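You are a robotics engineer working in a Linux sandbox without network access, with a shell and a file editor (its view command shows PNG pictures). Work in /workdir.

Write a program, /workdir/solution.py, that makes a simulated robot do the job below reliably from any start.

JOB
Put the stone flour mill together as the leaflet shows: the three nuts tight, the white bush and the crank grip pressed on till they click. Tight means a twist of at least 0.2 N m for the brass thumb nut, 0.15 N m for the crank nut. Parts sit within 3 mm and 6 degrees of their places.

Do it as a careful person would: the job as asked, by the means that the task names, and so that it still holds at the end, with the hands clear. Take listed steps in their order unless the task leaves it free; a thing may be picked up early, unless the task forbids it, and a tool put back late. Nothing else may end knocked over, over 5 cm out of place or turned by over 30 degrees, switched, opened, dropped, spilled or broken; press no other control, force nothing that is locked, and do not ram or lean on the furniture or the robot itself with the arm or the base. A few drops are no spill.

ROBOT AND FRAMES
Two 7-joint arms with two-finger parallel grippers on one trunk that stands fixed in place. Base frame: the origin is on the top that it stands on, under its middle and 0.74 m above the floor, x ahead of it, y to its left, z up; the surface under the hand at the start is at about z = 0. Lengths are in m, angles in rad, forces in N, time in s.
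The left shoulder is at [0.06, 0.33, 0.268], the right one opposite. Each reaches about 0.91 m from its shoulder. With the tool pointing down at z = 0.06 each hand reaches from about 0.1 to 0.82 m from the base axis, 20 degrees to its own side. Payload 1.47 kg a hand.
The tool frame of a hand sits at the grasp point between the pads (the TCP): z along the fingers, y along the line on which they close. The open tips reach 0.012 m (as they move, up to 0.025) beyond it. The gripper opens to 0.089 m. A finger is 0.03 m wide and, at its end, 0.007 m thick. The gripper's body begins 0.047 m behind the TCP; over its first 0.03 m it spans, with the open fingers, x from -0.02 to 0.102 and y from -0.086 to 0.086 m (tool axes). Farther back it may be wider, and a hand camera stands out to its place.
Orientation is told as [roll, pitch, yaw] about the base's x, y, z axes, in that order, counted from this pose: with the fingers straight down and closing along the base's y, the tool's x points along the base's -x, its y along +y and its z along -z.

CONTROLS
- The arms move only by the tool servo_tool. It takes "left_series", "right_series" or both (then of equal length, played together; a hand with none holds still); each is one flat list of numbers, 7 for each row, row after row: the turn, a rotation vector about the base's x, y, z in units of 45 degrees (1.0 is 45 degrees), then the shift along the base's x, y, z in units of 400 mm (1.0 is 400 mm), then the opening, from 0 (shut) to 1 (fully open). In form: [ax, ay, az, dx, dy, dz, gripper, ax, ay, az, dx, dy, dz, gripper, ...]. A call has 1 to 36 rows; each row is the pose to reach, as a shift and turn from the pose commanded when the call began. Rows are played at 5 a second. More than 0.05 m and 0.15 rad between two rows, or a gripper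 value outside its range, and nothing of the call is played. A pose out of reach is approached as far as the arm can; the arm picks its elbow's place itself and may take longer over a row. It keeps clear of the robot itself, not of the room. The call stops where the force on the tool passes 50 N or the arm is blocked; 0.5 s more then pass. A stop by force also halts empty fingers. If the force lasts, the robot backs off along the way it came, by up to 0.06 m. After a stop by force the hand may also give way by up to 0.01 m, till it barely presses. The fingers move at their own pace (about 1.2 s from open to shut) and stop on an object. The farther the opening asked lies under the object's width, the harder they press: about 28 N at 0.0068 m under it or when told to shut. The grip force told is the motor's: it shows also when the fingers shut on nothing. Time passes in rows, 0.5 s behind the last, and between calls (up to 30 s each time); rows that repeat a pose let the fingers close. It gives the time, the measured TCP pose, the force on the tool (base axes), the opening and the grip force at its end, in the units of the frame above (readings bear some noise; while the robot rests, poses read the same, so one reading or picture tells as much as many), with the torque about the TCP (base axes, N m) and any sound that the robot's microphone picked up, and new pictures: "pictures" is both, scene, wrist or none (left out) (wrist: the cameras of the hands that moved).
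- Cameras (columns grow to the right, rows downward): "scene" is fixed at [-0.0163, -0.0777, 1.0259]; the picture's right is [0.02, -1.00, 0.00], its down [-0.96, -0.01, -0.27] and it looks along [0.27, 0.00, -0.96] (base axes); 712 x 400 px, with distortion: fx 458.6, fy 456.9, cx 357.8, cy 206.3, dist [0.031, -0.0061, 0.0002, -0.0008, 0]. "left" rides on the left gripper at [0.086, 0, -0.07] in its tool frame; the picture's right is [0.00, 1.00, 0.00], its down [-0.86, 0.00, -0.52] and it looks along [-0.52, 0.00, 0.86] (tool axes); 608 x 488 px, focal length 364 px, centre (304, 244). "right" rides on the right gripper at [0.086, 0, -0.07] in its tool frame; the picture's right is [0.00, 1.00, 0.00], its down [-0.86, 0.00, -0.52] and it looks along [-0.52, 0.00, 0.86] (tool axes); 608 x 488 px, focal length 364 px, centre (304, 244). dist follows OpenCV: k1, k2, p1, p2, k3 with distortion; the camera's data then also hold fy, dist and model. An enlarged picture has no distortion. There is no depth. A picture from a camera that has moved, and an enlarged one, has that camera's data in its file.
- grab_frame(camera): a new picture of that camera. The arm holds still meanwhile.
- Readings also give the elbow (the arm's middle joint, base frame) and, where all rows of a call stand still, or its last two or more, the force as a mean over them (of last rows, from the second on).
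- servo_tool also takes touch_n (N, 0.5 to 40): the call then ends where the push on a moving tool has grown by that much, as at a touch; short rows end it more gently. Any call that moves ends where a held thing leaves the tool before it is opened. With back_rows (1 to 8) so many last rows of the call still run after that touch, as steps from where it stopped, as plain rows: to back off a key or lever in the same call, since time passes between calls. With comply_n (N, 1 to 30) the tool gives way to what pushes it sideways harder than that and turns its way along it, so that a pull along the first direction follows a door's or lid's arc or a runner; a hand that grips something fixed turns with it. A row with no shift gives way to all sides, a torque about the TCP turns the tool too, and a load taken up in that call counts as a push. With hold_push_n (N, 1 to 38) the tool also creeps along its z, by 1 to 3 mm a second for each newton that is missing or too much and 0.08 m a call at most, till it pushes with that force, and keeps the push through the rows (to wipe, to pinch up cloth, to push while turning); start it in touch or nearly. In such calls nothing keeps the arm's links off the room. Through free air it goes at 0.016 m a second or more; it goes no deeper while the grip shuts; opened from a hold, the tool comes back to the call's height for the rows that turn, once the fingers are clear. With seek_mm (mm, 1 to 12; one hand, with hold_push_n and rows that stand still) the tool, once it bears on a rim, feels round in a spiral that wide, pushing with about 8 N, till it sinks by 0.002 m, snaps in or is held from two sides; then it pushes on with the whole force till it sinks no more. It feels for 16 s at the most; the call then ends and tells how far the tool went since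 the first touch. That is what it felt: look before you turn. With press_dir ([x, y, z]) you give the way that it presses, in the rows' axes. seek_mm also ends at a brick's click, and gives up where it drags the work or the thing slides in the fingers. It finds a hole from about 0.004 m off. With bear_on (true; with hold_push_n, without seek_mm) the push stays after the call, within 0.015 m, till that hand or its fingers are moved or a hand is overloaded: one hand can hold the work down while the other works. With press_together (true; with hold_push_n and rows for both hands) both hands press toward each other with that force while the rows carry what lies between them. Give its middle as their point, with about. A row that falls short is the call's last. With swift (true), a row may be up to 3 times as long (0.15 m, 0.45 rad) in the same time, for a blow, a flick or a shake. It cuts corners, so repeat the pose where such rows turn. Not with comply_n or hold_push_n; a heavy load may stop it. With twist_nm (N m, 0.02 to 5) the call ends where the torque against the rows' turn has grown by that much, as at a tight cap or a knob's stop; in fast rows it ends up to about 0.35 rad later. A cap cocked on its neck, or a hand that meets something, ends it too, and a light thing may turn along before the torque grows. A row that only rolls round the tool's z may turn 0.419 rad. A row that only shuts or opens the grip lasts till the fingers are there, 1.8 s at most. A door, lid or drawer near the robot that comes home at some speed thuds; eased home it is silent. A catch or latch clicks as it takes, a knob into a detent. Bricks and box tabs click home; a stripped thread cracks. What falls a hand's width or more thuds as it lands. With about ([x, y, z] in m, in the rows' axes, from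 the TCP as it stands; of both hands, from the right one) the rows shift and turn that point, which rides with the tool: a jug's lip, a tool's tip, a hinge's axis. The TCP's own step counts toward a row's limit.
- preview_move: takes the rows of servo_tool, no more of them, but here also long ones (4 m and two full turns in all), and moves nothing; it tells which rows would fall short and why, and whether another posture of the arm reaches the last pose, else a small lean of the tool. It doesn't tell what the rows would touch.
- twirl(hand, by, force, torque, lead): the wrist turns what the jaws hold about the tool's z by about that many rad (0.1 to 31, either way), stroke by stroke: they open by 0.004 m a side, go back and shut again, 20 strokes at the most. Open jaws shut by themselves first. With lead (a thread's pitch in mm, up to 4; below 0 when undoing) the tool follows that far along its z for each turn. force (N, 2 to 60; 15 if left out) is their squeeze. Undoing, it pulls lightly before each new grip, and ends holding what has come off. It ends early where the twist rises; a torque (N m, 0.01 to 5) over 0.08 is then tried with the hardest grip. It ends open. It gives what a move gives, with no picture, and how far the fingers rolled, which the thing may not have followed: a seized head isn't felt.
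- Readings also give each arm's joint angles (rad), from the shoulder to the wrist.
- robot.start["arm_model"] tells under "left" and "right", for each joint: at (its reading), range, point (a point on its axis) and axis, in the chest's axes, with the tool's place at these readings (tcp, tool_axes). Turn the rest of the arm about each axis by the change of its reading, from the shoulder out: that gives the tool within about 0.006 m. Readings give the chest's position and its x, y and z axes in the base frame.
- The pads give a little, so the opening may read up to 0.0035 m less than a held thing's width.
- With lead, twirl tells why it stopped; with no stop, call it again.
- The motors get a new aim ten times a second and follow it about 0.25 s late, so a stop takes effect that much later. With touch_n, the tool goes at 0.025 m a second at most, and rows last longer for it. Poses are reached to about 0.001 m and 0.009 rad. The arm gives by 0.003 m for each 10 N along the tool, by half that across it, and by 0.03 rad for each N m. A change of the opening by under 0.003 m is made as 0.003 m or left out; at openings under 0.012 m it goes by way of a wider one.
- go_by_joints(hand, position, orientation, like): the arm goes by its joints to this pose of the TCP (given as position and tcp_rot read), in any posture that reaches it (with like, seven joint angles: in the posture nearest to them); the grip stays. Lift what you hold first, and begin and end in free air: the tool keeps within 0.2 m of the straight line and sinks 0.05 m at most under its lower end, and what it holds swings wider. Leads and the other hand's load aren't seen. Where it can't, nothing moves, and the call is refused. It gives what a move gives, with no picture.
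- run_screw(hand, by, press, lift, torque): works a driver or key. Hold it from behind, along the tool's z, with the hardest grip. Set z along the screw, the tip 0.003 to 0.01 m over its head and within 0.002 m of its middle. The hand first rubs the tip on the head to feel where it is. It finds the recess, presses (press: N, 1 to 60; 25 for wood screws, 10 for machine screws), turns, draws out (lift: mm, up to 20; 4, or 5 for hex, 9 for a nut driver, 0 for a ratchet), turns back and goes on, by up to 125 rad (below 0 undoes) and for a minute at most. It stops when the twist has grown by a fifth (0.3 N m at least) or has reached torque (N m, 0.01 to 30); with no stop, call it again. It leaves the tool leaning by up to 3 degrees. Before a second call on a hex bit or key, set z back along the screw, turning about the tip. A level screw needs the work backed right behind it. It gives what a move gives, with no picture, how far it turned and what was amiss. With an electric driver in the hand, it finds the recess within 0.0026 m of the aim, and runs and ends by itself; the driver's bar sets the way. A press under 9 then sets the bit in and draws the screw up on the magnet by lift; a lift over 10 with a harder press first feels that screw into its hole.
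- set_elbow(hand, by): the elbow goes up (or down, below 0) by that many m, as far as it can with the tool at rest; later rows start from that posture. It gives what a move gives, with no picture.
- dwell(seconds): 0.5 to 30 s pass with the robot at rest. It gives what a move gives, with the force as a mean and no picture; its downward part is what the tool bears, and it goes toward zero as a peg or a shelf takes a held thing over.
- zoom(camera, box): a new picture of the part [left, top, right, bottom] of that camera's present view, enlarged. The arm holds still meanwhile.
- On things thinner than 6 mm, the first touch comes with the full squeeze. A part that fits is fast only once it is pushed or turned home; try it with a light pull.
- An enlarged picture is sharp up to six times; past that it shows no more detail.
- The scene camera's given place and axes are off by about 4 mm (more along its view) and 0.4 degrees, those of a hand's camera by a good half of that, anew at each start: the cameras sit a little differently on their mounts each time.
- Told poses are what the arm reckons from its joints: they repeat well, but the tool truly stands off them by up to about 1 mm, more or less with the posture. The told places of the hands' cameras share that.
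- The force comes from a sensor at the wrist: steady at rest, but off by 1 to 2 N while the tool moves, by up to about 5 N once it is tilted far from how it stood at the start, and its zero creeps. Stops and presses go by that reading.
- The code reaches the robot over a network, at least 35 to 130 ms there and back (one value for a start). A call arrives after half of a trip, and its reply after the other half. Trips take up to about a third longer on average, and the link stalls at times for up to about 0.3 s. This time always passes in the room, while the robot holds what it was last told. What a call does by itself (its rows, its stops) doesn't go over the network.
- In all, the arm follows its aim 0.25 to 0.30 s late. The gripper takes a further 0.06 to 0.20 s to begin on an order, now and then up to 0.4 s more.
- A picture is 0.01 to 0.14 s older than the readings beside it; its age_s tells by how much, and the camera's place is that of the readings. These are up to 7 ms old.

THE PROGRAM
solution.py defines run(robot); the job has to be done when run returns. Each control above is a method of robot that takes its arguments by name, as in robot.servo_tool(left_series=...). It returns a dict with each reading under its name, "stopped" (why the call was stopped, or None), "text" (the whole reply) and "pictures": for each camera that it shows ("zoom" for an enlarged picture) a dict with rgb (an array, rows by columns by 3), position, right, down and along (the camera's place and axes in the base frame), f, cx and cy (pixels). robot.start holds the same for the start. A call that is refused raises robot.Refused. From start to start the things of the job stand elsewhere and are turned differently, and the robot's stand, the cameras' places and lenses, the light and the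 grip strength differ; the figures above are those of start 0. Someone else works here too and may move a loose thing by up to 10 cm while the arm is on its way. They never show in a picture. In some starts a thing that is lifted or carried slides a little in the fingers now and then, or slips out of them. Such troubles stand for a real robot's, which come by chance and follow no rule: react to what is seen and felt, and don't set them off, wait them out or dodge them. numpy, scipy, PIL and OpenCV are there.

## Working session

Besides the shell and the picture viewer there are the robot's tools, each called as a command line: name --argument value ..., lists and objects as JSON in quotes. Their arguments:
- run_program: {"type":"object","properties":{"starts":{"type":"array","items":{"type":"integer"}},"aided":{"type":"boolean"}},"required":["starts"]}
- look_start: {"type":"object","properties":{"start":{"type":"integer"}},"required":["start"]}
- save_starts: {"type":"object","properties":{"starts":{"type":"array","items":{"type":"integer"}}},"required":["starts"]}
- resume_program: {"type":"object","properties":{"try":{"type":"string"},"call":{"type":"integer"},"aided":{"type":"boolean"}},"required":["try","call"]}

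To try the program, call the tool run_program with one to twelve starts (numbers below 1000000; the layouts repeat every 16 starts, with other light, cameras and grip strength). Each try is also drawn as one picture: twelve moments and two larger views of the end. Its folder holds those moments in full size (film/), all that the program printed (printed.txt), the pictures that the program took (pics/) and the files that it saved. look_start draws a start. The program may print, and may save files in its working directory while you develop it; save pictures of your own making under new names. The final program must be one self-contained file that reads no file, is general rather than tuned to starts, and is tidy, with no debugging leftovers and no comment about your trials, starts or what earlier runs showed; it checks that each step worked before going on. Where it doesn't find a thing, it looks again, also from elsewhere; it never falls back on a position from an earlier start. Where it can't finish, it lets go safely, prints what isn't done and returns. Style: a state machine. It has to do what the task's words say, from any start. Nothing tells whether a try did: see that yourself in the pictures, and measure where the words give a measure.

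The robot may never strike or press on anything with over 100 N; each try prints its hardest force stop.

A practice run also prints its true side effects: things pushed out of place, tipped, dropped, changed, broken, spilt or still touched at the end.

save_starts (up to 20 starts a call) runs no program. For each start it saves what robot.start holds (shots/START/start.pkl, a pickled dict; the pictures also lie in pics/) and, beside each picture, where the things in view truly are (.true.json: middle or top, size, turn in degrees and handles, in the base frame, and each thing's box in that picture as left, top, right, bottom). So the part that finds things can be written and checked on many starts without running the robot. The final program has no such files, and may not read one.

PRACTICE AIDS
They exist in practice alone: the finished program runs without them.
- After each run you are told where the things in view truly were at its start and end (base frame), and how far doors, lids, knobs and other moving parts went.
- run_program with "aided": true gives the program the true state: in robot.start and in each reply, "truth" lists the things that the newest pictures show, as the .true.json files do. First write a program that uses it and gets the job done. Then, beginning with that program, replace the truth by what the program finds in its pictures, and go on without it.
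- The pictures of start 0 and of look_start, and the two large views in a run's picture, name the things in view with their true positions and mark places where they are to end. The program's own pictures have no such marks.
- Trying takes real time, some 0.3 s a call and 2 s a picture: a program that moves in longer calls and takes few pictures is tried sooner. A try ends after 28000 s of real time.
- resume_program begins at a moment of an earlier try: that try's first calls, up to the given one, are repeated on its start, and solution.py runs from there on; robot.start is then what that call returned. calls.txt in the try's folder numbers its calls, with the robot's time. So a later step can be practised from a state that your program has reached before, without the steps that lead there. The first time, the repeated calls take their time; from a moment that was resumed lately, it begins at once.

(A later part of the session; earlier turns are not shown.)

```bash
cd /workdir/work; cat src/e_room.py; cat inject.py
```

```text
# ---------------------------------------------------------------- the room

def skin(box, gap):
    """Points on the faces of a box."""
    axes = [np.linspace(a, b, math.ceil((b - a) / gap) + 1) for a, b in zip(box.low, box.high)]
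    points = np.array(np.meshgrid(*axes)).reshape(3, -1).T
    return points[(np.isclose(points, box.low) | np.isclose(points, box.high)).any(axis=1)]


@functools.lru_cache(maxsize=None)
def hand_skin(millimetres):
    opening = millimetres * MM
    return np.vstack([skin(box, 8 * MM) for box in fingers(opening)]
                     + [skin(box, max(12 * MM, -0.2 * box.high[2])) for box in hand_body(opening)])


def hand_points(opening):
    """Points all over the fingers, the gripper, its camera and the wrist."""
    return hand_skin(round(min(max(opening, 0.0), OPEN) / MM))


def swept_points(opening):
    """The same for a hand that turns all the way round."""
    points = hand_points(opening)
    return np.vstack([points[i % 7::7] @ about_z(i * TURN / 16) for i in range(16)])


@functools.lru_cache(maxsize=None)
def solid_points(solid):
    if isinstance(solid, Lathe):
        return np.vstack([solid.at + level(arc(r, count=17), z) for r, z in solid.profile])
    return np.vstack([along(level(solid.loops[0], z), 6 * MM)[0] for z in (solid.low[2], solid.high[2])])


@functools.lru_cache(maxsize=None)
def part_points(kind):
    return np.vstack([solid_points(solid) for solid in kind.solids if not isinstance(solid, Wire)])


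def column(x, y, top, radius=0.0, half=None, yaw=0.0):
    """An upright obstacle: a round one, or an oblong one of these half sizes."""
    return (x, y, math.cos(yaw), math.sin(yaw), *(half or (0.0, 0.0)), radius, top)


def columns_of(solids, pose):
    for solid in solids:
        middle, half = pose((solid.low + solid.high) / 2), (solid.high - solid.low) / 2
        top = middle[2] + np.abs(pose.R[2]) @ half
        if isinstance(solid, Lathe) and abs(pose.R[2, 2]) > 0.95:
            yield column(*middle[:2], top, half[0])
        elif not isinstance(solid, Wire):
            level_axis = np.abs(pose.R[2]).argmin()
            yaw = math.atan2(pose.R[1, level_axis], pose.R[0, level_axis])
            yield column(*middle[:2], top, half=tuple((np.abs(about_z(-yaw) @ pose.R) @ half)[:2]), yaw=yaw)


def gaps(points, columns):
    """For each point and column, how far the point is beside it and how far above it."""
    x, y, c, s, a, b, radius, top = np.asarray(columns, np.float32).T
    points = np.asarray(points, np.float32)
    dx, dy = points[:, :1] - x, points[:, 1:2] - y
    u, v = np.abs(c * dx + s * dy) - a, np.abs(c * dy - s * dx) - b
    beside = np.hypot(np.maximum(u, 0), np.maximum(v, 0)) + np.minimum(np.maximum(u, v), 0) - radius
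    return beside, points[:, 2:] - top


def clearance(points, columns, enough=0.04):
    """How near the points come to any column; below zero they are within one."""
    low, high = points.min(axis=0), points.max(axis=0)
    beside, above = gaps([(*(low + high)[:2] / 2, low[2])], columns)
    near = (beside[0] < apart(low, high) / 2 + enough) & (above[0] < enough)
    if not near.any():
        return enough
    columns = np.asarray(columns)[near]
    beside, above = gaps(points[points[:, 2] < columns[:, 7].max() + enough], columns)
    gap = np.hypot(np.maximum(beside, 0), np.maximum(above, 0)) + np.minimum(np.maximum(beside, above), 0)
    return min(float(gap.min()), enough)


TRUNK = [column(0, 0, 0.05, 0.058), column(-0.022, 0, 0.118, half=(0.1, 0.03)), column(-0.03, 0, 1.0, 0.045)]


def foot_of(arm):
    return column(*arm.shoulder[:2], 0.34, 0.066)


@dataclass(eq=False)
class Thing:
    """A part on the table, in a hand or, with its step, on the mill. A stray one may lie any way up."""
    kind: Kind
    pose: Pose
    step: Step = None
    fast: bool = False
    stray: bool = False

    @property
    def middle(self):
        return self.pose(self.kind.middle)

    @property
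    def corners(self):
        return self.pose(self.kind.corners)

    @property
    def top(self):
        return self.corners[:, 2].max()

    @property
    def period(self):
        """The turn about the vertical after which it looks the same; none if it always does."""
        return self.kind.period if abs(self.pose.R[2, 2]) > 0.9 else TURN

    @property
    def outline(self):
        """Points round the ground that it covers."""
        hull = cv2.convexHull(np.float32(self.pose(part_points(self.kind))[:, :2]))
        return along(level(hull[:, 0].astype(float), 0), 4 * MM)[0]

    @property
    def columns(self):
        return list(columns_of(self.kind.solids, self.pose))


class Room:
    """What is known to stand within the arms' reach, the clutter that was there from the start, the spots seen to be
    table, the poses that an arm failed to get to, and the parts that were not where they were thought to be."""

    def __init__(self, arms):
        self.arms = arms
        self.things, self.clutter, self.foreign, self.holders, self.denied, self.doubts = [], [], [], [], [], []
        self.floor = np.zeros((0, 3))

    def other(self, arm):
        return self.arms[1 - self.arms.index(arm)]

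    @property
    def mill(self):
        return [thing for thing in self.things if thing.step or thing.kind is BASE]

    @property
    def loose(self):
        return [thing for thing in self.things if not thing.step and thing.kind is not BASE]

    @property
    def movable(self):
        """The loose parts that can be put aside; the shaft only stands in its holder."""
        return [thing for thing in self.loose if thing.kind is not SHAFT or thing.pose.lean > 0.5]

    @property
    def base(self):
        return self.fitted(BASE)

    def fitted(self, kind):
        return next(thing for thing in self.mill if thing.kind is kind)

    @property
    def fixed(self):
        """What is not to be moved, as columns."""
        return [*TRUNK, *self.clutter, *(holder.columns[0] for holder in self.holders)]

    def around(self, thing):
        """Everything else that stands on the table, as columns."""
        return [*self.fixed, *map(foot_of, self.arms),
                *(piece for other in self.things if other is not thing for piece in other.columns)]

    @property
    def missing(self):
        kit = collections.Counter([BASE] + [step.kind for step in LEAFLET])
        return list((kit - collections.Counter(thing.kind for thing in self.things)).elements())

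    def add(self, things, shots):
        for thing in things:
            if thing.kind is BASE:
                thing.pose = lettered_way(thing, shots)
            elif thing.kind is HOLDER:
                self.holders, thing = [thing], Thing(SHAFT, thing.pose.raised(5 * MM))
            self.things.append(thing)

    def done(self, step):
        return next((thing for thing in self.things if thing.step is step), None)

    def seat(self, step, mate=None):
        """Where a step's part comes to rest, going by the part it ends on or by another mate."""
        frame = self.fitted(mate or step.onto).pose
        home = flat(*frame(step.at * (1, 1, 0))[:2], step.at[2], frame.yaw)
        return drawn_out(home, step.proud) if step.kind is DRAWER else home.raised(step.proud)

    def move_mill(self, pose):
        before, after = (flat(*each.p[:2], yaw=each.yaw) for each in (self.base.pose, pose))
        for thing in self.mill:
            thing.pose = after @ before.inverse @ thing.pose

    def bodies(self, around):
        """The parts that may hide some of this one."""
        return [(thing.kind.solids, thing.pose) for thing in self.things
                if around.kind.solids[0] not in thing.kind.solids and apart(thing.middle, around.middle) < 0.2]


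class Space:
    """What one arm has to keep clear of, with the other arm parked or at a given pose."""

    def __init__(self, room, arm, without=(), other_tool=None):
        self.room, self.arm, other = room, arm, room.other(arm)
        tool, links = other.frames(other.posture(other_tool or other.parking)[0])
        columns = [*room.fixed, foot_of(other), *columns_of(fingers(0.05) + hand_body(0.05), tool),
                   *(column(x, y, z + LINK_RADIUS, LINK_RADIUS) for x, y, z in links),
                   *(piece for thing in room.things if thing not in without for piece in thing.columns)]
        self.for_links, self.for_hand = np.array(columns), np.array(columns + [foot_of(arm)])
        self.housing = other.shoulder + (0.025, 0, 0)

    def leeway(self, tool):
        """How far the gripper and its camera are from the zone that the robot keeps free round the other shoulder."""
        return min(apart(point, self.housing) - radius + np.interp(point[2], (0.13, 0.25, 0.4), (0.04, 0.0, -0.02))
                   for point, radius in ((tool((0, 0, -0.06)), 0.18), (tool(MOUNT.p), 0.145)))

    def lifted(self, pose, height):
        """A pose raised to a height, and moved over as far as it takes for the arm to get there."""
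        pose = pose.raised(max(0.0, height - pose.p[2]))
        for _ in range(3):
            away = unit((pose.p - self.housing) * (1, 1, 0))
            pose = self.arm.within_reach(pose.shifted(away * 1.2 * max(0.012 - self.leeway(pose), 0.0)))
        return pose

    def gap(self, tool, links, points):
        return min(clearance(tool(points), self.for_hand), clearance(links, self.for_links, 0.1) - LINK_RADIUS,
                   self.leeway(tool) + 0.012)

    def comfort(self, tool):
        """How far the arm is from its limits at a pose: above zero it gets there, from one on with room to spare."""
        joints, reach = self.arm.posture(tool)
        wrist = tool((0.0, 0.0, -WRIST))
        if any(arm is self.arm and apart(pose.p, tool.p) < 0.02 and pose.angle_to(tool) < 0.3
               for arm, pose in self.room.denied):
            return -1.0
        return min((2.75 - max(abs(joints[4]), abs(joints[6]))) / 0.6, (3.15 - joints[3]) / 0.1, (reach - 0.008) / 0.04,
                   (joints[5] - 0.05 - 0.3 * min(abs(joints[4]), 1)) / 0.15, self.leeway(tool) / 0.03,
                   *((apart(wrist, arm.shoulder) - 0.185) / 0.04 for arm in self.room.arms))

    def ease(self, tool, points, rise=0.06):
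        """Like comfort, for a hand that comes down to a pose and has to pass what stands there."""
        comfort = min(self.comfort(tool), self.comfort(tool.raised(rise)))
        if comfort < 0:
            return comfort
        links = self.arm.frames(self.arm.posture(tool)[0])[1]
        over_table = tool(points[points[:, 2] < -0.03])[:, 2].min()
        room = (min(self.gap(tool, links, points), over_table) - 3 * MM) / 0.012
        return min(comfort, room, 1.0) + 0.04 * (min(comfort, 3) + min(room, 3)) * (room > 0)

    def passage(self, start, goal, points, margin):
        """The stops (pose and joints) within a clear swing between two postures, close enough to follow it;
        None if it isn't clear. The margin is a function of the tool's place."""
        frames = self.arm.swing(start, goal)
        if any(self.gap(tool, links, points) < margin(tool.p) or tool(points)[:, 2].min() < 0.02 for tool, links in frames):
            return None
        places = np.array([tool.p for tool, _ in frames])
        bulge = np.linalg.norm(places - np.linspace(places[0], places[-1], len(places)), axis=1).max()
        sag = min(places[0, 2], places[-1, 2]) - places[:, 2].min()
        legs = math.ceil(math.sqrt(max(bulge / 0.16, sag / 0.035, 1.0)))
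        return [(self.arm.frames(joints)[0], joints) for joints in np.linspace(start, goal, legs + 1)[1:-1]]

    def ways(self, goal):
        """The stops of ways to above a goal: straight across and ever higher, and then with a detour."""
        arm = self.arm

        def ends(height):
            return [self.lifted(pose, height) for pose in (arm.aim, goal)]

        yield from map(ends, np.arange(0.06, 0.42, 0.02))
        for height in (0.3, 0.38, 0.2):
            (first, last), detours = ends(height), []
            for out, bearing, end in itertools.product((0.33, 0.45), np.arange(-1.6, 1.7, 0.4), (first, last)):
                stop = hand_pose(arm.shoulder * (1, 1, 0) + about_z(bearing) @ (out, 0, height), 0.0)
                detours.append(arm.wound(stop, arm.posture(end)[0][6]))
            detours.sort(key=lambda stop: apart(stop.p, first.p) + apart(stop.p, last.p))
            yield from ([first, stop, last] for stop in detours if self.comfort(stop) > 0)

    def route(self, goal, points):
        """The pose to rise to and the stops to swing through, on a way with room to spare or else a narrow one."""
        arm = self.arm
        here, plain = min(self.gap(*arm.frames(arm.joints), points), 0.005), arm.posture(arm.tool)[0]
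        for margin in (lambda place: 0.018, lambda place: min(0.005, here - 2 * MM + 0.1 * apart(place, arm.tool.p))):
            for stops in self.ways(goal):
                postures, swings = [arm.posture(stop)[0] for stop in stops], []
                postures[0] = arm.joints + wrap(postures[0] - plain)
                for start, end, stop in zip(postures, postures[1:], stops[1:]):
                    between = self.passage(start, end, points, margin)
                    if between is None:
                        break
                    swings += [*between, (stop, end)]
                else:
                    return stops[0], swings
        return None
# ---- development harness: drops made on purpose
_SURVEYS, _LIMIT = 18, 6000
_align = Job.align
def _dropping_align(self):
    n = LEAFLET.index(self.step); seed = int(os.getcwd().split('start')[-1])
    rng = np.random.default_rng([seed, n]); done = self.__dict__.setdefault('dropped', set())
    odds = {SHAFT: 0.45, CRANK: 0.55, GRIP: 0.5, WASHER: 0.4, CRANK_NUT: 0.4, CORK: 0.1, PILLAR: 0.12, NUT: 0.18, BED: 0.15, CASING: 0.15}.get(self.step.kind, 0.25)
    if n in done or rng.random() > odds: return _align(self)
    done.add(n); arm, thing = self.errand.arm, self.errand.thing; space = Space(self.room, arm, (thing,))
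    near = rng.random() < 0.45; pts = np.vstack([hand_points(OPEN), arm.in_hand(part_points(thing.kind))])
    for _ in range(300):
        at = self.room.base.pose.p + rng.uniform(-0.16, 0.16, 3) if near else arm.aim.p + rng.normal(size=3) * 0.03
        tool = Pose((*at[:2], arm.aim.p[2] + rng.uniform(0.01, 0.11)), arm.aim.R @ turned((rng.normal() * 0.15, rng.normal() * 0.45, 0)))
        below = Thing(thing.kind, tool @ arm.in_hand).outline
        if space.ease(tool, pts) > 0.5 and clearance(below, self.room.around(thing)) > 0.004 and (not near or clearance(below, self.room.base.columns) < 0.035): break
    else: return _align(self)
    self.travel(arm, tool); arm.set_opening(min(arm.width + 0.02, OPEN)); arm.gripped = 1.0
    print('    DROPPED', thing.kind.name, 'near' * near, thing.middle / MM, 'lean %.2f' % thing.pose.lean)
    raise Trouble('dropped on purpose')
Job.align = _dropping_align
```

```bash
cd /workdir/work; ./lg 039_start105 185 225 220 | tail -60; cat lg
```

```text
 errand pillar right from [81.8 30.47 8.75] to [112.78 52.77 8.75] ease 0.12 w 18.0 lean 0.40 q7 0.2 0.9
 fit 052 pillar d [ 3.53 8.43 -0. ] yaw 0. share 0.23 n 287
 fit 053 pillar d [-1.94 -0.5 0. ] yaw -124.5 share 0.82 n 249
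 fit 054 pillar d [-0.41 -0.86 0. ] yaw 0. share 0.71 n 250
 fit 055 pillar d [-0.13 -0.47 0. ] yaw 0. share 0.74 n 337
 cpu 8.7
 errand pillar right from [79.46 29.11 8.75] to [237.86 -38.98 8.75] ease 0.37 w 18.0 lean 0.60 q7 0.2 0.6
 fit 056 pillar d [0.04 0.38 0. ] yaw 0.1 share 0.73 n 249
 fit 057 pillar d [0.29 0.75 0. ] yaw 0.1 share 0.67 n 343
GRASP [call 195 t 352 real 546]
 fit 058 pillar d [-0.05 0.2 0. ] yaw 0.2 share 0.67 n 153
 fit 059 pillar d [-0.55 0.12 0.19] yaw share 0.85 n 156
 width 17.9 F [-1. 0. -1.] grip 27.2 off [-0.07 -0.08 2.87]
SET_DOWN [call 199 t 358 real 553]
 fit 060 pillar d [-0.18 0.09 0.11] yaw share 0.89 n 157
 fit 061 pillar d [-1.57 -3.07 0. ] yaw 0.3 share 0.93 n 248
 errand pillar right from [214.43 -27.07 8.75] to [296. 296. 0.] ease 0.39 w 18.0 lean 0.60 q7 -0.5 -2.2
 fit 062 pillar d [-9.22 7.13 -0. ] yaw 0. share 0.29 n 154
 fit 063 pillar d [ 2.75 -1.25 0. ] yaw -34.7 share 0.73 n 248
 fit 064 pillar d [ 0.48 -0.21 0. ] yaw 0.2 share 0.81 n 248
 fit 065 pillar d [-0.47 0.44 0. ] yaw 0.1 share 0.76 n 342
 errand pillar left from [217.65 -28.53 8.75] to [ 248. -168. 0.] ease 0.54 w 18.0 lean 0.60 q7 0.3 -2.5
 cpu 2.7
pillar: could not look at a part from close by: the right hand did not get there
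RECOVER [call 211 t 374 real 582]
 errand pillar left from [217.65 -28.53 8.75] to [ 248. -168. 0.] ease 0.54 w 18.0 lean 0.60 q7 0.3 -2.5
 cpu 2.8
pillar: could not look at a part from close by: the right hand did not get there
RECOVER [call 212 t 380 real 589]
 errand pillar left from [217.65 -28.53 8.75] to [ 248. -168. 0.] ease 0.54 w 18.0 lean 0.60 q7 0.3 -2.5
 cpu 2.7
pillar: could not look at a part from close by: the right hand did not get there
RECOVER [call 213 t 385 real 598]
 errand pillar left from [217.65 -28.53 8.75] to [ 248. -168. 0.] ease 0.54 w 18.0 lean 0.60 q7 0.3 -2.5
 cpu 2.7
pillar: could not look at a part from close by: the right hand did not get there
RECOVER [call 214 t 390 real 605]
 errand pillar left from [217.65 -28.53 8.75] to [ 248. -168. 0.] ease 0.54 w 18.0 lean 0.60 q7 0.3 -2.5
 cpu 2.7
pillar: could not look at a part from close by: the right hand did not get there
RECOVER [call 215 t 395 real 612]
 errand pillar left from [217.65 -28.53 8.75] to [ 248. -168. 0.] ease 0.54 w 18.0 lean 0.60 q7 0.3 -2.5
 cpu 2.8
pillar: could not look at a part from close by: the right hand did not get there
RECOVER [call 216 t 400 real 620]
 errand pillar left from [217.65 -28.53 8.75] to [ 248. -168. 0.] ease 0.54 w 18.0 lean 0.60 q7 0.3 -2.5
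 cpu 2.7
pillar: could not look at a part from close by: the right hand did not get there
RECOVER [call 217 t 405 real 626]
 errand pillar left from [217.65 -28.53 8.75] to [ 248. -168. 0.] ease 0.54 w 18.0 lean 0.60 q7 0.3 -2.5
 cpu 2.8
pillar: could not look at a part from close by: the right hand did not get there
RECOVER [call 218 t 409 real 633]
LEAVE [call 219 t 414 real 636]
 cpu 2.9
pillar: could not take the hands away and report: the right hand did not get there
#!/bin/bash
awk -v a=$2 -v b=$3 '{ if (match($0,/\[call [0-9]+/)) c=substr($0,RSTART+6,RLENGTH-6)+0; if (c>=a && c<=b) print }' /workdir/runs/$1*/log.txt | grep -vE '^(\[call|LOCATE|CHECK|CHOOSE|    thing)' | sed 's/ turn \[[^]]* \([^ ]*\) *\]/ yaw \1/; s/  */ /g' | cut -c1-${4:-140}
```

```bash
cd /workdir/work; cat src/d_arm.py; cat devlog.py
```

```text
# ---------------------------------------------------------------- the arms

OPEN = 0.0888
DOWN = np.diag([-1.0, 1.0, -1.0])
MOUNT = Pose((0.0855, 0.0, -0.0695), turned((0.0, -0.5436, 0.0)) @ about_z(math.pi / 2))
SIDES = ("left", "right")
UPPER_ARM, FOREARM, ELBOW_SET, WRIST, WRIST_OFFSET = 0.2977, 0.3512, 0.2225, 0.247, 0.076
LINK_RADIUS = 0.055


class Trouble(Exception):
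    """A step did not go as it should; the state machine decides what comes next."""


def hand_pose(p, yaw, pitch=0.0):
    """A tool pose with the fingers down, pitched about the line on which they close."""
    return Pose(p, about_z(yaw) @ turned((0.0, pitch, 0.0)) @ DOWN)


def tip_length(opening):
    """How far the finger tips reach beyond the TCP."""
    return math.sqrt(0.055 ** 2 - (0.035465 - (OPEN - opening) / 2) ** 2) - 0.030


def line(start, goal, step=0.04, turn=0.13):
    """Rows from one pose straight to another."""
    swing = turn_of(goal.R @ start.R.T)
    count = max(1, math.ceil(np.linalg.norm(goal.p - start.p) / step), math.ceil(np.linalg.norm(swing) / turn))
    return [Pose(start.p + (goal.p - start.p) * share, turned(swing * share) @ start.R)
            for share in np.arange(1, count + 1) / count]


def path(start, legs):
    """Rows along several legs, each a goal with the length of its rows."""
    rows = []
    for goal, step in legs:
        rows += line(rows[-1] if rows else start, goal, step)
    return rows


def fingers(opening):
    """The two fingers as solids in the tool's frame."""
    half, tip = opening / 2 / MM, tip_length(opening) / MM
    return [Box(-15, 15, side * half, side * (half + thick), tip - high, tip - low)
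            for side in (-1, 1) for thick, low, high in ((7.3, 0, 11), (14, 11, 58))]


def hand_body(opening):
    """The rest of the gripper, its camera and the wrist as solids in the tool's frame."""
    half, tip = opening / 2 / MM, tip_length(opening) / MM
    knuckle = min(86, half + 50)
    return [Box(-19, 19, -half - 25, half + 25, -70, tip - 58), Box(-27, 27, -50, 50, -100, -47),
            Box(-19, 19, -knuckle, knuckle, -100, -min(35 + 0.6 * half, 58)), Box(-38, 38, -50, 50, -160, -100),
            Box(27, 103, -17, 17, -100, -62), Box(-56, -35, -25, 25, -118, -78), Box(-46, 46, -46, 46, -300, -160)]


def finger_lines(opening):
    """The straight edges of the fingers that their own camera sees."""
    half, tip = opening / 2 / MM, tip_length(opening) / MM - 1.25
    lines = []
    for s in (-1, 1):
        lines += [[(-10, s * half, tip), (10, s * half, tip)],
                  [(-14, s * half, tip - 5), (-14, s * half, tip - 32)],
                  [(15, s * (half + 6.95), tip - 5), (15, s * (half + 6.95), tip - 16)]]
    return [Wire(points, closed=False) for points in lines]


def camera_mount(pictures):
    """How a camera sits on its hand, from where its pictures show the open fingers."""
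    freedom = Freedom((8 * MM,) * 3, (5 * MM,) * 3 + (0.003,) * 3, pivot=MOUNT.p)
    mounts = [fit_model(finger_lines(OPEN), Pose(), [View(picture, MOUNT)], freedom).pose.inverse for picture in pictures]
    shift = np.median([mount.p for mount in mounts], axis=0)
    return min(mounts, key=lambda mount: np.linalg.norm(mount.p - shift)) @ MOUNT


class Arm:
    """One arm: its latest readings, the pose it was last told, what it holds, and its camera."""

    def __init__(self, robot, side):
        self.robot, self.side = robot, side
        self.sign = 1 if side == "left" else -1
        self.model = {name: np.array(value, float) for name, value in robot.start["arm_model"][side].items()}
        self.chest = np.array(robot.start["chest position"], float)
        self.shoulder = self.chest + self.model["point"][0]
        self.parking = hand_pose(self.shoulder * (1, 1, 0) + (0.02, self.sign * 0.42, 0.35), -self.sign * TURN / 4)
        self.mount, self.lens, self.grey = MOUNT, robot.start["pictures"][side], None
        self.opening = self.gripped = OPEN
        self.load = self.in_hand = self.retreat = None
        self.clicks = 0
        self.note(robot.start)
        self.aim = self.tool

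    def note(self, reply):
        def reading(name):
            return np.array(reply[f"{self.side}_{name}"], float)

        self.tool = Pose(reading("position"), Rotation.from_euler("xyz", reading("tcp_rot")).as_matrix() @ DOWN)
        self.force, self.joints = reading("wrist_force"), reading("joint angles")
        self.width, self.squeeze = float(reading("gripper_width")), float(reading("gripper_force"))
        self.clicks += any(sound in str(reply.get("heard")) for sound in ("snap", "click"))
        self.reply = reply
        if self.load:
            self.load.pose = self.tool @ self.in_hand

    @property
    def laden(self):
        """Whether the jaws still stand at the width of the part that they took."""
        return self.load is not None and self.width > self.gripped - 3 * MM

    @property
    def spine(self):
        """Points along the arm from its foot to its wrist."""
        return np.vstack([np.linspace(self.shoulder * (1, 1, 0), self.shoulder, 9), self.frames(self.joints)[1]])

    # -- posture

    def posture(self, pose):
        """The joint angles that reach a pose with the elbow straight up, and the spare reach."""
        hub, z = pose((0.0, 0.0, -WRIST)) - self.shoulder, pose.R[:, 2]
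        forearm = unit(hub * (1, 1, 0))
        for _ in range(6):
            offset = unit(forearm - (forearm @ z) * z)
            x, y, up = hub - WRIST_OFFSET * offset
            bearing, out = math.atan2(y, x), math.hypot(x, y)
            span = math.hypot(out, up)
            bend = (UPPER_ARM ** 2 + span ** 2 - FOREARM ** 2) / (2 * UPPER_ARM * span)
            upper = math.atan2(up, out) + math.acos(min(max(bend, -1), 1))
            fore = math.atan2(up - UPPER_ARM * math.sin(upper), out - UPPER_ARM * math.cos(upper)) - ELBOW_SET
            forearm = np.array([math.cos(fore) * math.cos(bearing), math.cos(fore) * math.sin(bearing), math.sin(fore)])
        across = np.array([-math.sin(bearing), math.cos(bearing), 0.0])
        roll = angle_about(forearm, across, cross(forearm, z))
        wind = angle_about(z, offset, pose.R[:, 0])
        joints = np.array([-self.sign * bearing, 1.392 - upper, 0.0, 0.1815 + upper - fore, -self.sign * roll,
                           math.acos(min(max(forearm @ z, -1), 1)), -self.sign * wind])
        return joints, UPPER_ARM + FOREARM - 5 * MM - span

    def frames(self, joints):
        """The tool's pose at these joint angles, and points along the arm from the shoulder to the wrist."""
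        pose, points = Pose(self.chest), []
        for point, R in zip(self.model["point"], turned(self.model["axis"] * (joints - self.model["at"])[:, None])):
            points.append(pose(point))
            pose = pose @ Pose(point - R @ point, R)
        links = np.vstack([np.linspace(points[a], points[b], 6)[1:] for a, b in ((1, 3), (3, 4))])
        return pose @ Pose(self.model["tcp"], self.model["tool_axes"].T), links

    def swing(self, start, goal):
        """What the arm passes through when its joints turn evenly from one posture to another."""
        count = 3 + int(np.abs(goal - start) @ (20, 15, 10, 15, 8, 8, 3))
        return [self.frames(joints) for joints in np.linspace(start, goal, count)]

    def wound(self, pose, angle):
        """A pose with the fingers down, turned till the last joint stands at this angle."""
        return pose.spun(self.sign * (angle - self.posture(pose)[0][6]))

    def within_reach(self, pose):
        inward = unit((self.shoulder - pose.p) * (1, 1, 0))
        for _ in range(60):
            if self.posture(pose)[1] >= 0.008:
                break
            pose = pose.shifted(0.004 * inward)
        return pose

    # -- motion

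    def series(self, rows):
        values, turn = [], np.zeros(3)
        for pose in rows:
            short = turn_of(pose.R @ self.aim.R.T)
            turn = short if np.linalg.norm(short - turn) < math.pi else short - TURN * unit(short)
            values += [*turn / (math.pi / 4), *(pose.p - self.aim.p) / 0.4, min(max(self.opening / OPEN, 0.0), 1.0)]
        return [float(value) for value in values]

    def servo(self, rows, **options):
        self.note(self.robot.servo_tool(**{f"{self.side}_series": self.series(rows)}, pictures="none", **options))

    def arrived(self, goal):
        """Tells whether the tool got to where it was sent, and keeps track of the pose it was told."""
        off, twist, load = self.tool.p - goal.p, turn_of(self.tool.R @ goal.R.T), np.linalg.norm(self.force)
        there = np.linalg.norm(off) < (4 + 0.4 * load) * MM and np.linalg.norm(twist) < 0.04
        there, trust = there and not self.reply["stopped"], 0.15 * (load < 4)
        self.aim = Pose(goal.p + trust * off, turned(trust * twist) @ goal.R) if there else self.tool
        return there

    def play(self, rows, **options):
        """Plays rows and tells whether all of them were reached."""
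        while rows:
            now, rows = rows[:36], rows[36:]
            self.servo(now, **options)
            if not self.arrived(now[-1]):
                return False
        return True

    def move(self, goal, step=0.04, **options):
        """Goes straight to a pose and comes to rest there."""
        return self.play(line(self.aim, goal, step) + [goal], **options)

    def roll(self, angle, step=0.4, **options):
        """Turns the tool clockwise about its own axis, once the jaws are at their opening."""
        angles = np.linspace(0, angle, 1 + math.ceil(abs(angle) / step))
        return self.play([self.aim @ flat(0, 0, yaw=part) for part in angles], **options)

    def wind_to(self, angle):
        """Rolls till the last joint stands at this angle, counted clockwise."""
        return self.roll(angle + self.sign * self.joints[6])

    def set_opening(self, opening):
        self.opening = opening
        self.play([self.aim])

    def shut_on(self, width):
        """Shuts the jaws, and makes sure that they hold something of this width."""
        self.set_opening(0.0)
        if self.squeeze < 20:
            self.play([self.aim] * 3)
        if abs(self.width - width) > 2.5 * MM:
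            raise Trouble(f"the jaws closed to {self.width / MM:.0f} mm")
        self.gripped = width

    def swing_to(self, goal, joints):
        """Goes by the joints to a pose and posture, or else along the same way in rows."""
        orientation = Rotation.from_matrix(goal.R @ DOWN).as_euler("xyz")
        try:
            self.note(self.robot.go_by_joints(hand=self.side, position=goal.p.tolist(),
                                              orientation=orientation.tolist(), like=joints.tolist()))
        except self.robot.Refused:
            stops = [tool for tool, _ in self.swing(self.joints, joints)[1:-1]] + [goal]
            return self.play(path(self.aim, [(stop, 0.04) for stop in stops]))
        return self.arrived(goal)

    def twirl(self, by, torque):
        """Screws on what lies between the jaws, and tells whether the torque was reached."""
        self.note(self.robot.twirl(hand=self.side, by=by, torque=torque, lead=THREAD / MM))
        self.aim, self.opening = self.tool, self.width
        return "torque" in str(self.reply["stopped"])

    def back_off(self):
        """Opens the jaws a little and goes back to the free pose that the tool came from."""
        goal, self.retreat, self.opening = self.retreat, None, min(self.width + 0.016, OPEN)
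        self.play([self.aim] + line(self.aim, Pose(goal.p, self.aim.R), 0.012))

    def lean(self, force):
        """Presses straight down till something clicks, making up for the arm's give."""
        outward, start = unit((self.aim.p - self.shoulder) * (1, 1, 0)), self.aim
        clicks = self.clicks
        for _ in range(16):
            more = min(force + 2 - self.force[2], 4)
            goal = self.aim.shifted(MM * (0.12 * self.force * (1, 1, 0) - more * (0.45 * UP + 0.2 * outward)))
            self.servo([goal])
            self.aim = self.tool if self.reply["stopped"] else goal
            sunk = start.p[2] - self.tool.p[2]
            if self.clicks > clicks or self.reply["stopped"] or self.force[2] > force or sunk > 6 * MM:
                break
        self.move(start, 4 * MM)

    def haul(self, shift):
        """Drags a heavy thing over the table with part of its weight taken off, and then eases off."""
        start, end = self.aim, self.aim.raised(3 * MM).shifted(shift + 5 * MM * unit(shift))
        self.servo(path(start, [(start.raised(3 * MM), MM), (end, 4 * MM)]))
        self.aim = self.tool if self.reply["stopped"] else end
        self.move(Pose((*self.tool.p[:2], start.p[2]), start.R), 3 * MM)

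    # -- the camera

    def view_of(self, picture, tool=None):
        tool = tool or self.tool
        return View(picture, tool @ self.mount, [(fingers(self.width), tool)])

    def shots(self, pictures):
        """Shots from wide pictures, each with the tool's pose and the robot's links.
        The first ones also tell how the camera sits and how it shows the table."""
        if self.grey is None:
            self.mount = camera_mount([picture for picture, _, _ in pictures])
            self.grey = table_grey([self.view_of(picture) for picture, _, _ in pictures])
        return [Shot(self.view_of(picture, tool), self.grey, links) for picture, tool, links in pictures]

    def picture(self):
        return self.robot.grab_frame(camera=self.side)["pictures"][self.side]

    def close_view(self, points, margin=4 * MM):
        """An enlarged picture that takes in the given points."""
        whole = self.view_of(self.lens)
        size = whole.size.astype(float)
        pixels = np.clip(whole.project(points), 0, size)
        span = np.ptp(pixels, axis=0) + 2 * margin / abs(whole.grain(np.mean(points, axis=0)))
        half = size / 2 * np.clip((span / size).max(), 1 / 6, 1.0)
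        middle = np.clip((pixels.min(0) + pixels.max(0)) / 2, half, size - half)
        box = [int(round(value)) for value in (*(middle - half), *(middle + half))]
        return self.view_of(self.robot.zoom(camera=self.side, box=box)["pictures"]["zoom"])
# ---- development harness: overlays, call counting, checkpoints
import os, glob, pickle, time, sys
np.set_printoptions(precision=2, suppress=True, linewidth=200)
os.makedirs('fits', exist_ok=True); os.makedirs('states', exist_ok=True)
_T0, _LIMIT, _SURVEYS = time.time(), 5400, 10
import builtins
_log = open('log.txt', 'a')
def print(*a, **k):
    builtins.print(*a, file=_log, flush=True)
    if isinstance(a[0], str) and a[0].startswith(('not done', 'DEV')) and not _dev.get('told'):
        _dev['told'] = True; builtins.print(*a)
_dev = dict(n=0, calls=0, t=0.0, key=None)
def snap(view, tag, solids=None, pose=None, bodies=(), guess=None):
    im = view.rgb[:, :, ::-1].copy()
    if solids is not None:
        step = max(0.7e-3, 4 * view.grain(pose.p))
        for u, v in contour(solids, pose, view, step, bodies)[1]:
            im[int(round(v)), int(round(u))] = im[int(round(v)), int(round(u)) - 1] = (0, 0, 255)
    _dev['n'] += 1
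    name = '%03d_%s' % (_dev['n'], tag.replace(' ', '_'))
    cv2.putText(im, name, (4, 18), 0, 0.6, (0, 255, 255), 2)
    cv2.imwrite('fits/%s.jpg' % name, im, [cv2.IMWRITE_JPEG_QUALITY, 93])
_fit_model = fit_model
def fit_model(solids, pose, views, freedom, bodies=()):
    fit = _fit_model(solids, pose, views, freedom, bodies)
    kinds = [k for k in globals().values() if isinstance(k, Kind) and any(s in k.solids for s in solids)]
    if kinds and _dev.get('snaps', True):
        snap(views[0], kinds[0].name, solids, fit.pose, bodies)
        m = kinds[0].middle
        print('    fit %03d %-12s d %s turn %s share %.2f n %d' % (_dev['n'], kinds[0].name, (fit.pose(m) - pose(m)) @ freedom.axes / MM, np.degrees(turn_of(fit.pose.R @ pose.R.T) @ freedom.axes).round(1), fit.share, fit.count))
    return fit
class Counted:
    def __init__(self, robot):
        self._robot, self.start, self.Refused = robot, robot.start, robot.Refused
    def __getattr__(self, name):
        def call(**kw):
            _dev['calls'] += 1
            try:
                reply = getattr(self._robot, name)(**kw)
            except self.Refused as e:
                _dev['calls'] -= 1
                print('REFUSED', name, {k: np.array(v) for k, v in kw.items() if 'series' not in k}, _dev.get(kw.get('hand')), str(e)[:300]); raise
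            odd = {k: v for k, v in reply.items() if k not in ('truth', 'text', 'pictures', 'stopped', 't', 'head pan, tilt', 'chest position', 'chest axes') and 'joints allow' not in k and 'times; it has' not in k and 'mean force' not in k and 'touch' not in k and 'as much as was asked' not in str(v)
                   and k.split('_', 1)[-1] not in ('position', 'tcp_rot', 'wrist_force', 'moment', 'gripper_width', 'gripper_force', 'joint angles', 'elbow')}
            if odd and name not in ('zoom', 'preview_move', 'grab_frame'): print('    !! call', _dev['calls'], name, str(odd)[:330])
            if 't' in reply and 'left_position' in reply:
                _dev['t'], _dev['key'] = reply['t'], _key(reply)
                for s in SIDES: _dev[s] = np.array(reply[s + '_joint angles'])
            return reply
        return call
def _key(reply):
    return '%.2f_%.3f' % (reply['t'], sum(reply['left_joint angles']) + 2 * sum(reply['right_joint angles']))
class _Saver(pickle.Pickler):
    def persistent_id(self, obj):
        if isinstance(obj, Counted): return 'robot'
        if isinstance(obj, Step) and obj in LEAFLET: return 'step:%d' % LEAFLET.index(obj)
        if isinstance(obj, Kind) or (isinstance(obj, type) and obj.__module__ == Pose.__module__):
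            for name, value in globals().items():
                if value is obj: return 'global:' + name
class _Loader(pickle.Unpickler):
    def persistent_load(self, key):
        if key == 'robot': return self.robot
        return LEAFLET[int(key[5:])] if key.startswith('step:') else globals()[key[7:]]
def checkpoint(job, tag=''):
    if _dev['key']:
        with open('states/%s.pkl' % _dev['key'], 'wb') as f: _Saver(f).dump((job, _dev['calls'], _dev['n']))
        print('[call %d t %.0f] %s' % (_dev['calls'], _dev['t'], tag))
def restored(robot):
    if robot.start.get('t', 0) > 0:
        paths = sorted(glob.glob('/workdir/runs/*_%s/states/*.pkl' % os.getcwd().split('_')[-1]), reverse=True)
        here = np.array(_key(robot.start).split('_'), float)
        path = min(paths, key=lambda p: round(np.abs(np.array(os.path.basename(p)[:-4].split('_'), float) - here) @ (1, 20), 1))
        print('here', here)
        with open(path, 'rb') as f:
            loader = _Loader(f); loader.robot = robot
            job, _dev['calls'], _dev['n'] = loader.load()
        print('restored', path)
        return job

def _trace(name):
    method = getattr(Job, name)
    def traced(self):
        if name in ('choose',): checkpoint(self)
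        t0 = time.process_time(); _dev['snaps'] = name != 'survey'
        print('%s  [call %d t %.0f real %.0f]' % (name.upper(), _dev['calls'], _dev['t'], time.time() - _T0), flush=True)
        if time.time() - _T0 > _LIMIT or (name == 'survey' and self.surveys >= _SURVEYS): print('DEV STOP'); return None
        try:
            nxt = method(self)
        finally:
            dt = time.process_time() - t0
            if dt > 1.5: print('    cpu %.1f' % dt)
        e = self.errand
        if name == 'survey':
            for t in self.room.loose + [t for t in self.room.things if t.kind is BASE]: print('    thing %-12s' % t.kind.name, t.middle / MM, 'yaw %.0f lean %.2f' % (math.degrees(t.pose.yaw), t.pose.lean))
        if name == 'choose' and nxt is State.LOCATE:
            tool = e.thing.pose @ e.grasp
            print('  errand', e.thing.kind.name, e.arm.side, 'from', e.thing.middle / MM, 'to', 'SEAT' if e.step else e.goal.p / MM, 'ease %.2f' % e.ease, 'w %.1f' % (e.hold.width / MM),
                  'lean %.2f' % (math.pi - tool.lean), 'q7 %.1f %.1f' % (e.arm.posture(tool)[0][6], e.arm.posture(e.goal @ e.grasp)[0][6]))
        if name == 'grasp' and e.arm.load: print('    width %.1f' % (e.arm.width / MM), 'F', e.arm.force, 'grip', e.arm.reply[e.arm.side + '_gripper_force'], 'off', (e.arm.in_hand.p - e.grasp.inverse.p) / MM)
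        if name == 'shut': print('    at', (self.room.base.pose.inverse @ self.room.fitted(DRAWER).pose).p / MM)
        if name == 'drag': print('    base', self.room.base.pose.p / MM, '%.1f' % math.degrees(self.room.base.pose.yaw))
        if name in ('insert', 'slide') and e.arm.load: print('    at', (self.room.base.pose.inverse @ e.arm.load.pose).p / MM, 'seat', self.step.at / MM, 'F', e.arm.force)
        return nxt
    setattr(Job, name, traced)
for _s in State:
    if hasattr(Job, _s.name.lower()): _trace(_s.name.lower())
_twirl, _servo, _clamp = Arm.twirl, Arm.servo, Job.clamp_crank
def _traced_twirl(self, *a):
    r = _twirl(self, *a); print('    twirl z %.1f q7 %.2f' % (self.tool.p[2] / MM, self.joints[6]), 'F', self.force, self.reply['stopped']); return r
def _traced_servo(self, rows, **o):
    _servo(self, rows, **o)
    if o.get('touch_n') and sys._getframe(2).f_code.co_name in ('slide', 'shut', 'insert', 'go_on') or o.get('seek_mm') or sys._getframe(1).f_code.co_name == 'haul': print('    --', (self.tool.p - rows[-1].p) / MM, 'F', self.force, str(self.reply['stopped'])[:18], 'SEEK' if o.get('seek_mm') else '')
    if sys._getframe(1).f_code.co_name == 'lean': print('    lean', self.tool.p / MM, 'F', self.force)
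    elif self.reply['stopped'] is None and (np.linalg.norm(self.tool.p - rows[-1].p) > 6 * MM or self.tool.angle_to(rows[-1]) > 0.04): print('    !! short', self.side, (self.tool.p - rows[-1].p) / MM, rows[-1].p, 'angle %.2f' % self.tool.angle_to(rows[-1]), self.joints)
def _traced_clamp(self, *a):
    r = _clamp(self, *a); arm = r[0]
    print('    clamp', arm.side, 'w %.1f' % (arm.width / MM), 'F', arm.force, 'grip', arm.reply[arm.side + '_gripper_force'], 'joints', arm.joints)
    snap(arm.view_of(arm.picture()), 'clamp'); return r
Arm.twirl, Arm.servo, Job.clamp_crank = _traced_twirl, _traced_servo, _traced_clamp
_roll, _twice = Arm.roll, Job.sight_twice
def _traced_roll(self, angle, *a, **o):
    t0 = time.time(); r = _roll(self, angle, *a, **o)
    if o: print('    roll %.1f' % angle, r, 'z %.1f w %.1f q7 %.2f' % (self.tool.p[2] / MM, self.width / MM, self.joints[6]), 'F', self.force, 'M', np.array(self.reply[self.side + '_moment']), 't %.0f real %.0f' % (_dev['t'], time.time() - t0), self.reply['stopped'], flush=True)
    return r
def _traced_twice(self, arm, thing):
    p = thing.pose.p; _twice(self, arm, thing); print('    twice', (thing.pose.p - p) / MM, 'z %.1f' % (thing.pose.p[2] / MM))
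Arm.roll, Job.sight_twice = _traced_roll, _traced_twice
def run(robot):
    robot = Counted(robot)
    job = restored(robot)
    job.run(State.CHOOSE) if job else Job(robot).run()
```

```bash
cd /workdir/work; cat rs.py dg.py zv.py; cat t31.py | head -40; cat ls.py
```

```text
"""re-survey from saved pictures"""
from dg import *
from dg import _L
import json
def shots_of(run, first, last, job):
    s = int(run.split('start')[1]); st = start(s % 16); shots = []
    for f in sorted(glob.glob('/workdir/runs/%s/pics/*.json' % run), key=lambda f: int(f.split('/')[-1].split('_')[0])):
        n, side = f.split('/')[-1][:-5].split('_')[:2]
        if side not in SIDES or not first <= int(n) <= last: continue
        c = json.load(open(f)); arm = job.arms[SIDES.index(side)]
        cam = lambda c: Pose(np.array(c['position']), np.column_stack([c['right'], c['down'], c['along']]))
        told = tool_of(st, side).inverse @ cam(st['pictures'][side])
        tool = cam(c) @ told.inverse; U, _, V = np.linalg.svd(tool.R); tool = Pose(tool.p, U @ V)
        c['rgb'] = cv2.imread(f[:-5] + '.png')[:, :, ::-1]
        links = [np.linspace(a.shoulder * (1, 1, 0), a.shoulder, 9) for a in job.arms] + [arm.frames(arm.posture(tool)[0])[1]]
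        shots.append(Shot(View(c, tool @ arm.mount, [(fingers(OPEN), tool)]), arm.grey, np.vstack(links)))
    return shots
def explain(thing, shots):
    kind = thing.kind
    near = sorted((shot for shot in shots if shot.sight_of(thing) > 0.4), key=lambda shot: np.linalg.norm(thing.middle - shot.view.pose.p) - shot.sight_of(thing))[:4]
    return [round(kind.unlike(s.colour_of(thing)), 1) for s in near]
def ranking(job, kind, shots, n=6, known=None):
    known = [t for t in job.room.things if t.kind is not kind] if known is None else known
    out = sorted(proposals(kind, known, True, shots), key=lambda p: -p[0])
    for score, t in out[:n]: print('  %.2f' % score, t.kind.name, (t.middle / MM).round(), 'lean %.0f' % math.degrees(t.pose.lean), explain(t, shots))
    return out
def overlay(things, shots, half=0.07):
    rows = []
    for t in things:
        near = sorted((shot for shot in shots if shot.sight_of(t) > 0.4), key=lambda shot: np.linalg.norm(t.middle - shot.view.pose.p) - shot.sight_of(t))[:4]; row = []
        for s in near:
            v = s.view; u0, v0 = v.project(t.middle); r = half / v.grain(t.middle); k = 150 / r
            M = np.array([[k, 0, 150 - k * u0], [0, k, 150 - k * v0]])
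            im = cv2.warpAffine(v.rgb[:, :, ::-1], M, (300, 300), flags=cv2.INTER_CUBIC)
            for p in contour(t.kind.solids, t.pose, v, 3 * MM)[1]: cv2.circle(im, tuple(int(round(x)) for x in M @ (*p, 1)), 1, (0, 0, 255), -1)
            row.append(im)
        rows.append(np.hstack(row + [np.zeros((300, 300, 3), np.uint8)] * (4 - len(row))))
    cv2.imwrite('/workdir/work/m.png', np.vstack(rows))
if __name__ == '__main__':
    show_these = []
    for run, call, a, b, kind in (('036_start9', 400, 473, 505, HOPPER), ('036_start12', 40, 152, 185, HOPPER), ('036_start7', 250, 388, 421, SHAFT)):
        fs = sorted(glob.glob('/workdir/runs/%s/states/*.pkl' % run), key=lambda f: float(os.path.basename(f).split('_')[0]))
        job = _L(open(fs[-1], 'rb')).load()[0]
        shots = shots_of(run, a, b, job); print(run, len(shots))
        out = ranking(job, kind, shots)
from why import *
import sys, pickle
class _L(pickle.Unpickler):
    def persistent_load(self, key):
        if key == 'robot': return None
        return LEAFLET[int(key[5:])] if key.startswith('step:') else globals().get(key[7:], Job)
def state_at(run, call):
    fs = sorted(glob.glob('/workdir/runs/%s*/states/*.pkl' % run), key=lambda f: float(os.path.basename(f).split('_')[0]))
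    for f in fs:
        job, calls, n = _L(open(f, 'rb')).load()
        if calls >= call: return job
def show(job, thing, n=8):
    sp = job.planner.spaces((thing,)); print('thing', thing.kind.name, thing.middle, 'axis', thing.pose.R[:, 2], 'base', job.room.base.pose.p)
    picks = job.planner.picks(thing, sp, True)
    print(len(picks), 'picks', sum(p.ease > 0 for p in picks), 'feasible')
    for p in picks[:n]:
        t = thing.pose @ p.grasp
        print('  ', p.arm.side, 'lean %.2f ease %.2f' % (math.pi - t.lean, p.ease), 'rest %.2f' % p.rest.lean, 'leeway %.3f' % sp[p.arm].leeway(t), why(sp[p.arm], t, hand_points(p.hold.opening)))
if __name__ == '__main__':
    for run, call, kind in (('035_start76', 439, LID), ('035_start77', 362, NUT), ('035_start78', 455, CRANK)):
        job = state_at(run, call)
        for thing in job.room.loose:
            if thing.kind is kind: show(job, thing)
"""views of saved zoom pictures, with the Job as it was"""
from rs import *
from dg import _L
import re
def jobs(run):
    out = {}
    for f in glob.glob('/workdir/runs/%s/states/*.pkl' % run):
        job, calls, n = _L(open(f, 'rb')).load(); out[calls] = job
    return out
def job_at(all_jobs, call): return all_jobs[max(c for c in all_jobs if c <= call)]
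def zoom_view(run, call, arm, width=0.02):
    st = start(int(run.split('start')[1]) % 16); calls = [int(l.split()[0]) for l in open('/workdir/runs/%s/calls.txt' % run) if l.strip().endswith('zoom')]
    files = sorted(glob.glob('/workdir/runs/%s/pics/*_zoom.json' % run), key=lambda f: int(f.split('/')[-1].split('_')[0])); assert len(files) == len(calls), (len(files), len(calls))
    f = files[calls.index(call)][:-5]
    c = json.load(open(f + '.json')); c['rgb'] = cv2.imread(f + '.png')[:, :, ::-1]
    cam = lambda c: Pose(np.array(c['position']), np.column_stack([c['right'], c['down'], c['along']]))
    told = tool_of(st, arm.side).inverse @ cam(st['pictures'][arm.side])
    tool = cam(c) @ told.inverse; U, _, V = np.linalg.svd(tool.R); tool = Pose(tool.p, U @ V)
    return View(c, tool @ arm.mount, [(fingers(width), tool)]), tool
def drawn(view, solids, pose, bodies=(), tag=''):
    im = view.rgb[:, :, ::-1].copy()
    for u, v in contour(solids, pose, view, max(0.5e-3, 4 * view.grain(pose.p)), bodies)[1]: cv2.circle(im, (int(round(u)), int(round(v))), 1, (0, 0, 255), -1)
    cv2.putText(im, tag, (4, 20), 0, 0.7, (0, 255, 255), 2); return im
def aligns(run, names):
    lines = open('/workdir/runs/%s/log.txt' % run).read().split('\n'); kind = None
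    for i, l in enumerate(lines):
        m = re.match(r'  errand (.*) (left|right) from', l)
        if m: kind, side = m.groups()
        if l.startswith('INSERT') and kind in names:
            j = next(k for k in range(i + 1, len(lines)) if lines[k].startswith('    at '))
            yield kind, side, int(re.search(r'call (\d+)', l).group(1)), lines[i - 1], any('stuck' in x for x in lines[i:j]), lines[j]
from rs import *
from dg import _L
def last_job(run):
    fs = sorted(glob.glob('/workdir/runs/%s/states/*.pkl' % run), key=lambda f: float(os.path.basename(f).split('_')[0]))
    return _L(open(fs[-1], 'rb')).load()[0]
if __name__ == '__main__':
    tops = []
    for run, a, b, kind in (('036_start9', 473, 505, HOPPER), ('036_start12', 152, 185, HOPPER), ('036_start7', 388, 421, SHAFT), ('036_start14', 514, 547, SHAFT)):
        job = last_job(run); shots = shots_of(run, a, b, job); print(run, len(shots))
        out = ranking(job, kind, shots, 4)
        overlay([t for _, t in out[:2]], shots); tops.append(cv2.imread('m.png'))
    cv2.imwrite('m.png', cv2.resize(np.vstack([np.hstack([t[:300], t[300:]]) for t in tops]), None, fx=0.7, fy=0.7, interpolation=cv2.INTER_AREA))
#!/usr/bin/env python3
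"""ls.py RUN first last [cols] -> sheet of fit overlays"""
import sys, glob
from dev import *
run = sorted(glob.glob('/workdir/runs/%s*' % sys.argv[1]))[-1]
files = sorted(glob.glob(run + '/fits/*.jpg'))
sel = []
for a in sys.argv[2].split(','):
    if a[0].isdigit():
        lo, hi = (a.split('-') * 2)[:2]
        sel += [f for f in files if int(lo) <= int(os.path.basename(f)[:3]) <= int(hi)]
    else:
        sel += [f for f in files if a in os.path.basename(f)]
cols = int(sys.argv[3]) if len(sys.argv) > 3 else 4
w = int(sys.argv[4]) if len(sys.argv) > 4 else 456
sheet([cv2.imread(f) for f in sel], cols, size=(w, w * 488 // 608))
print(len(sel), 'of', len(files))
```

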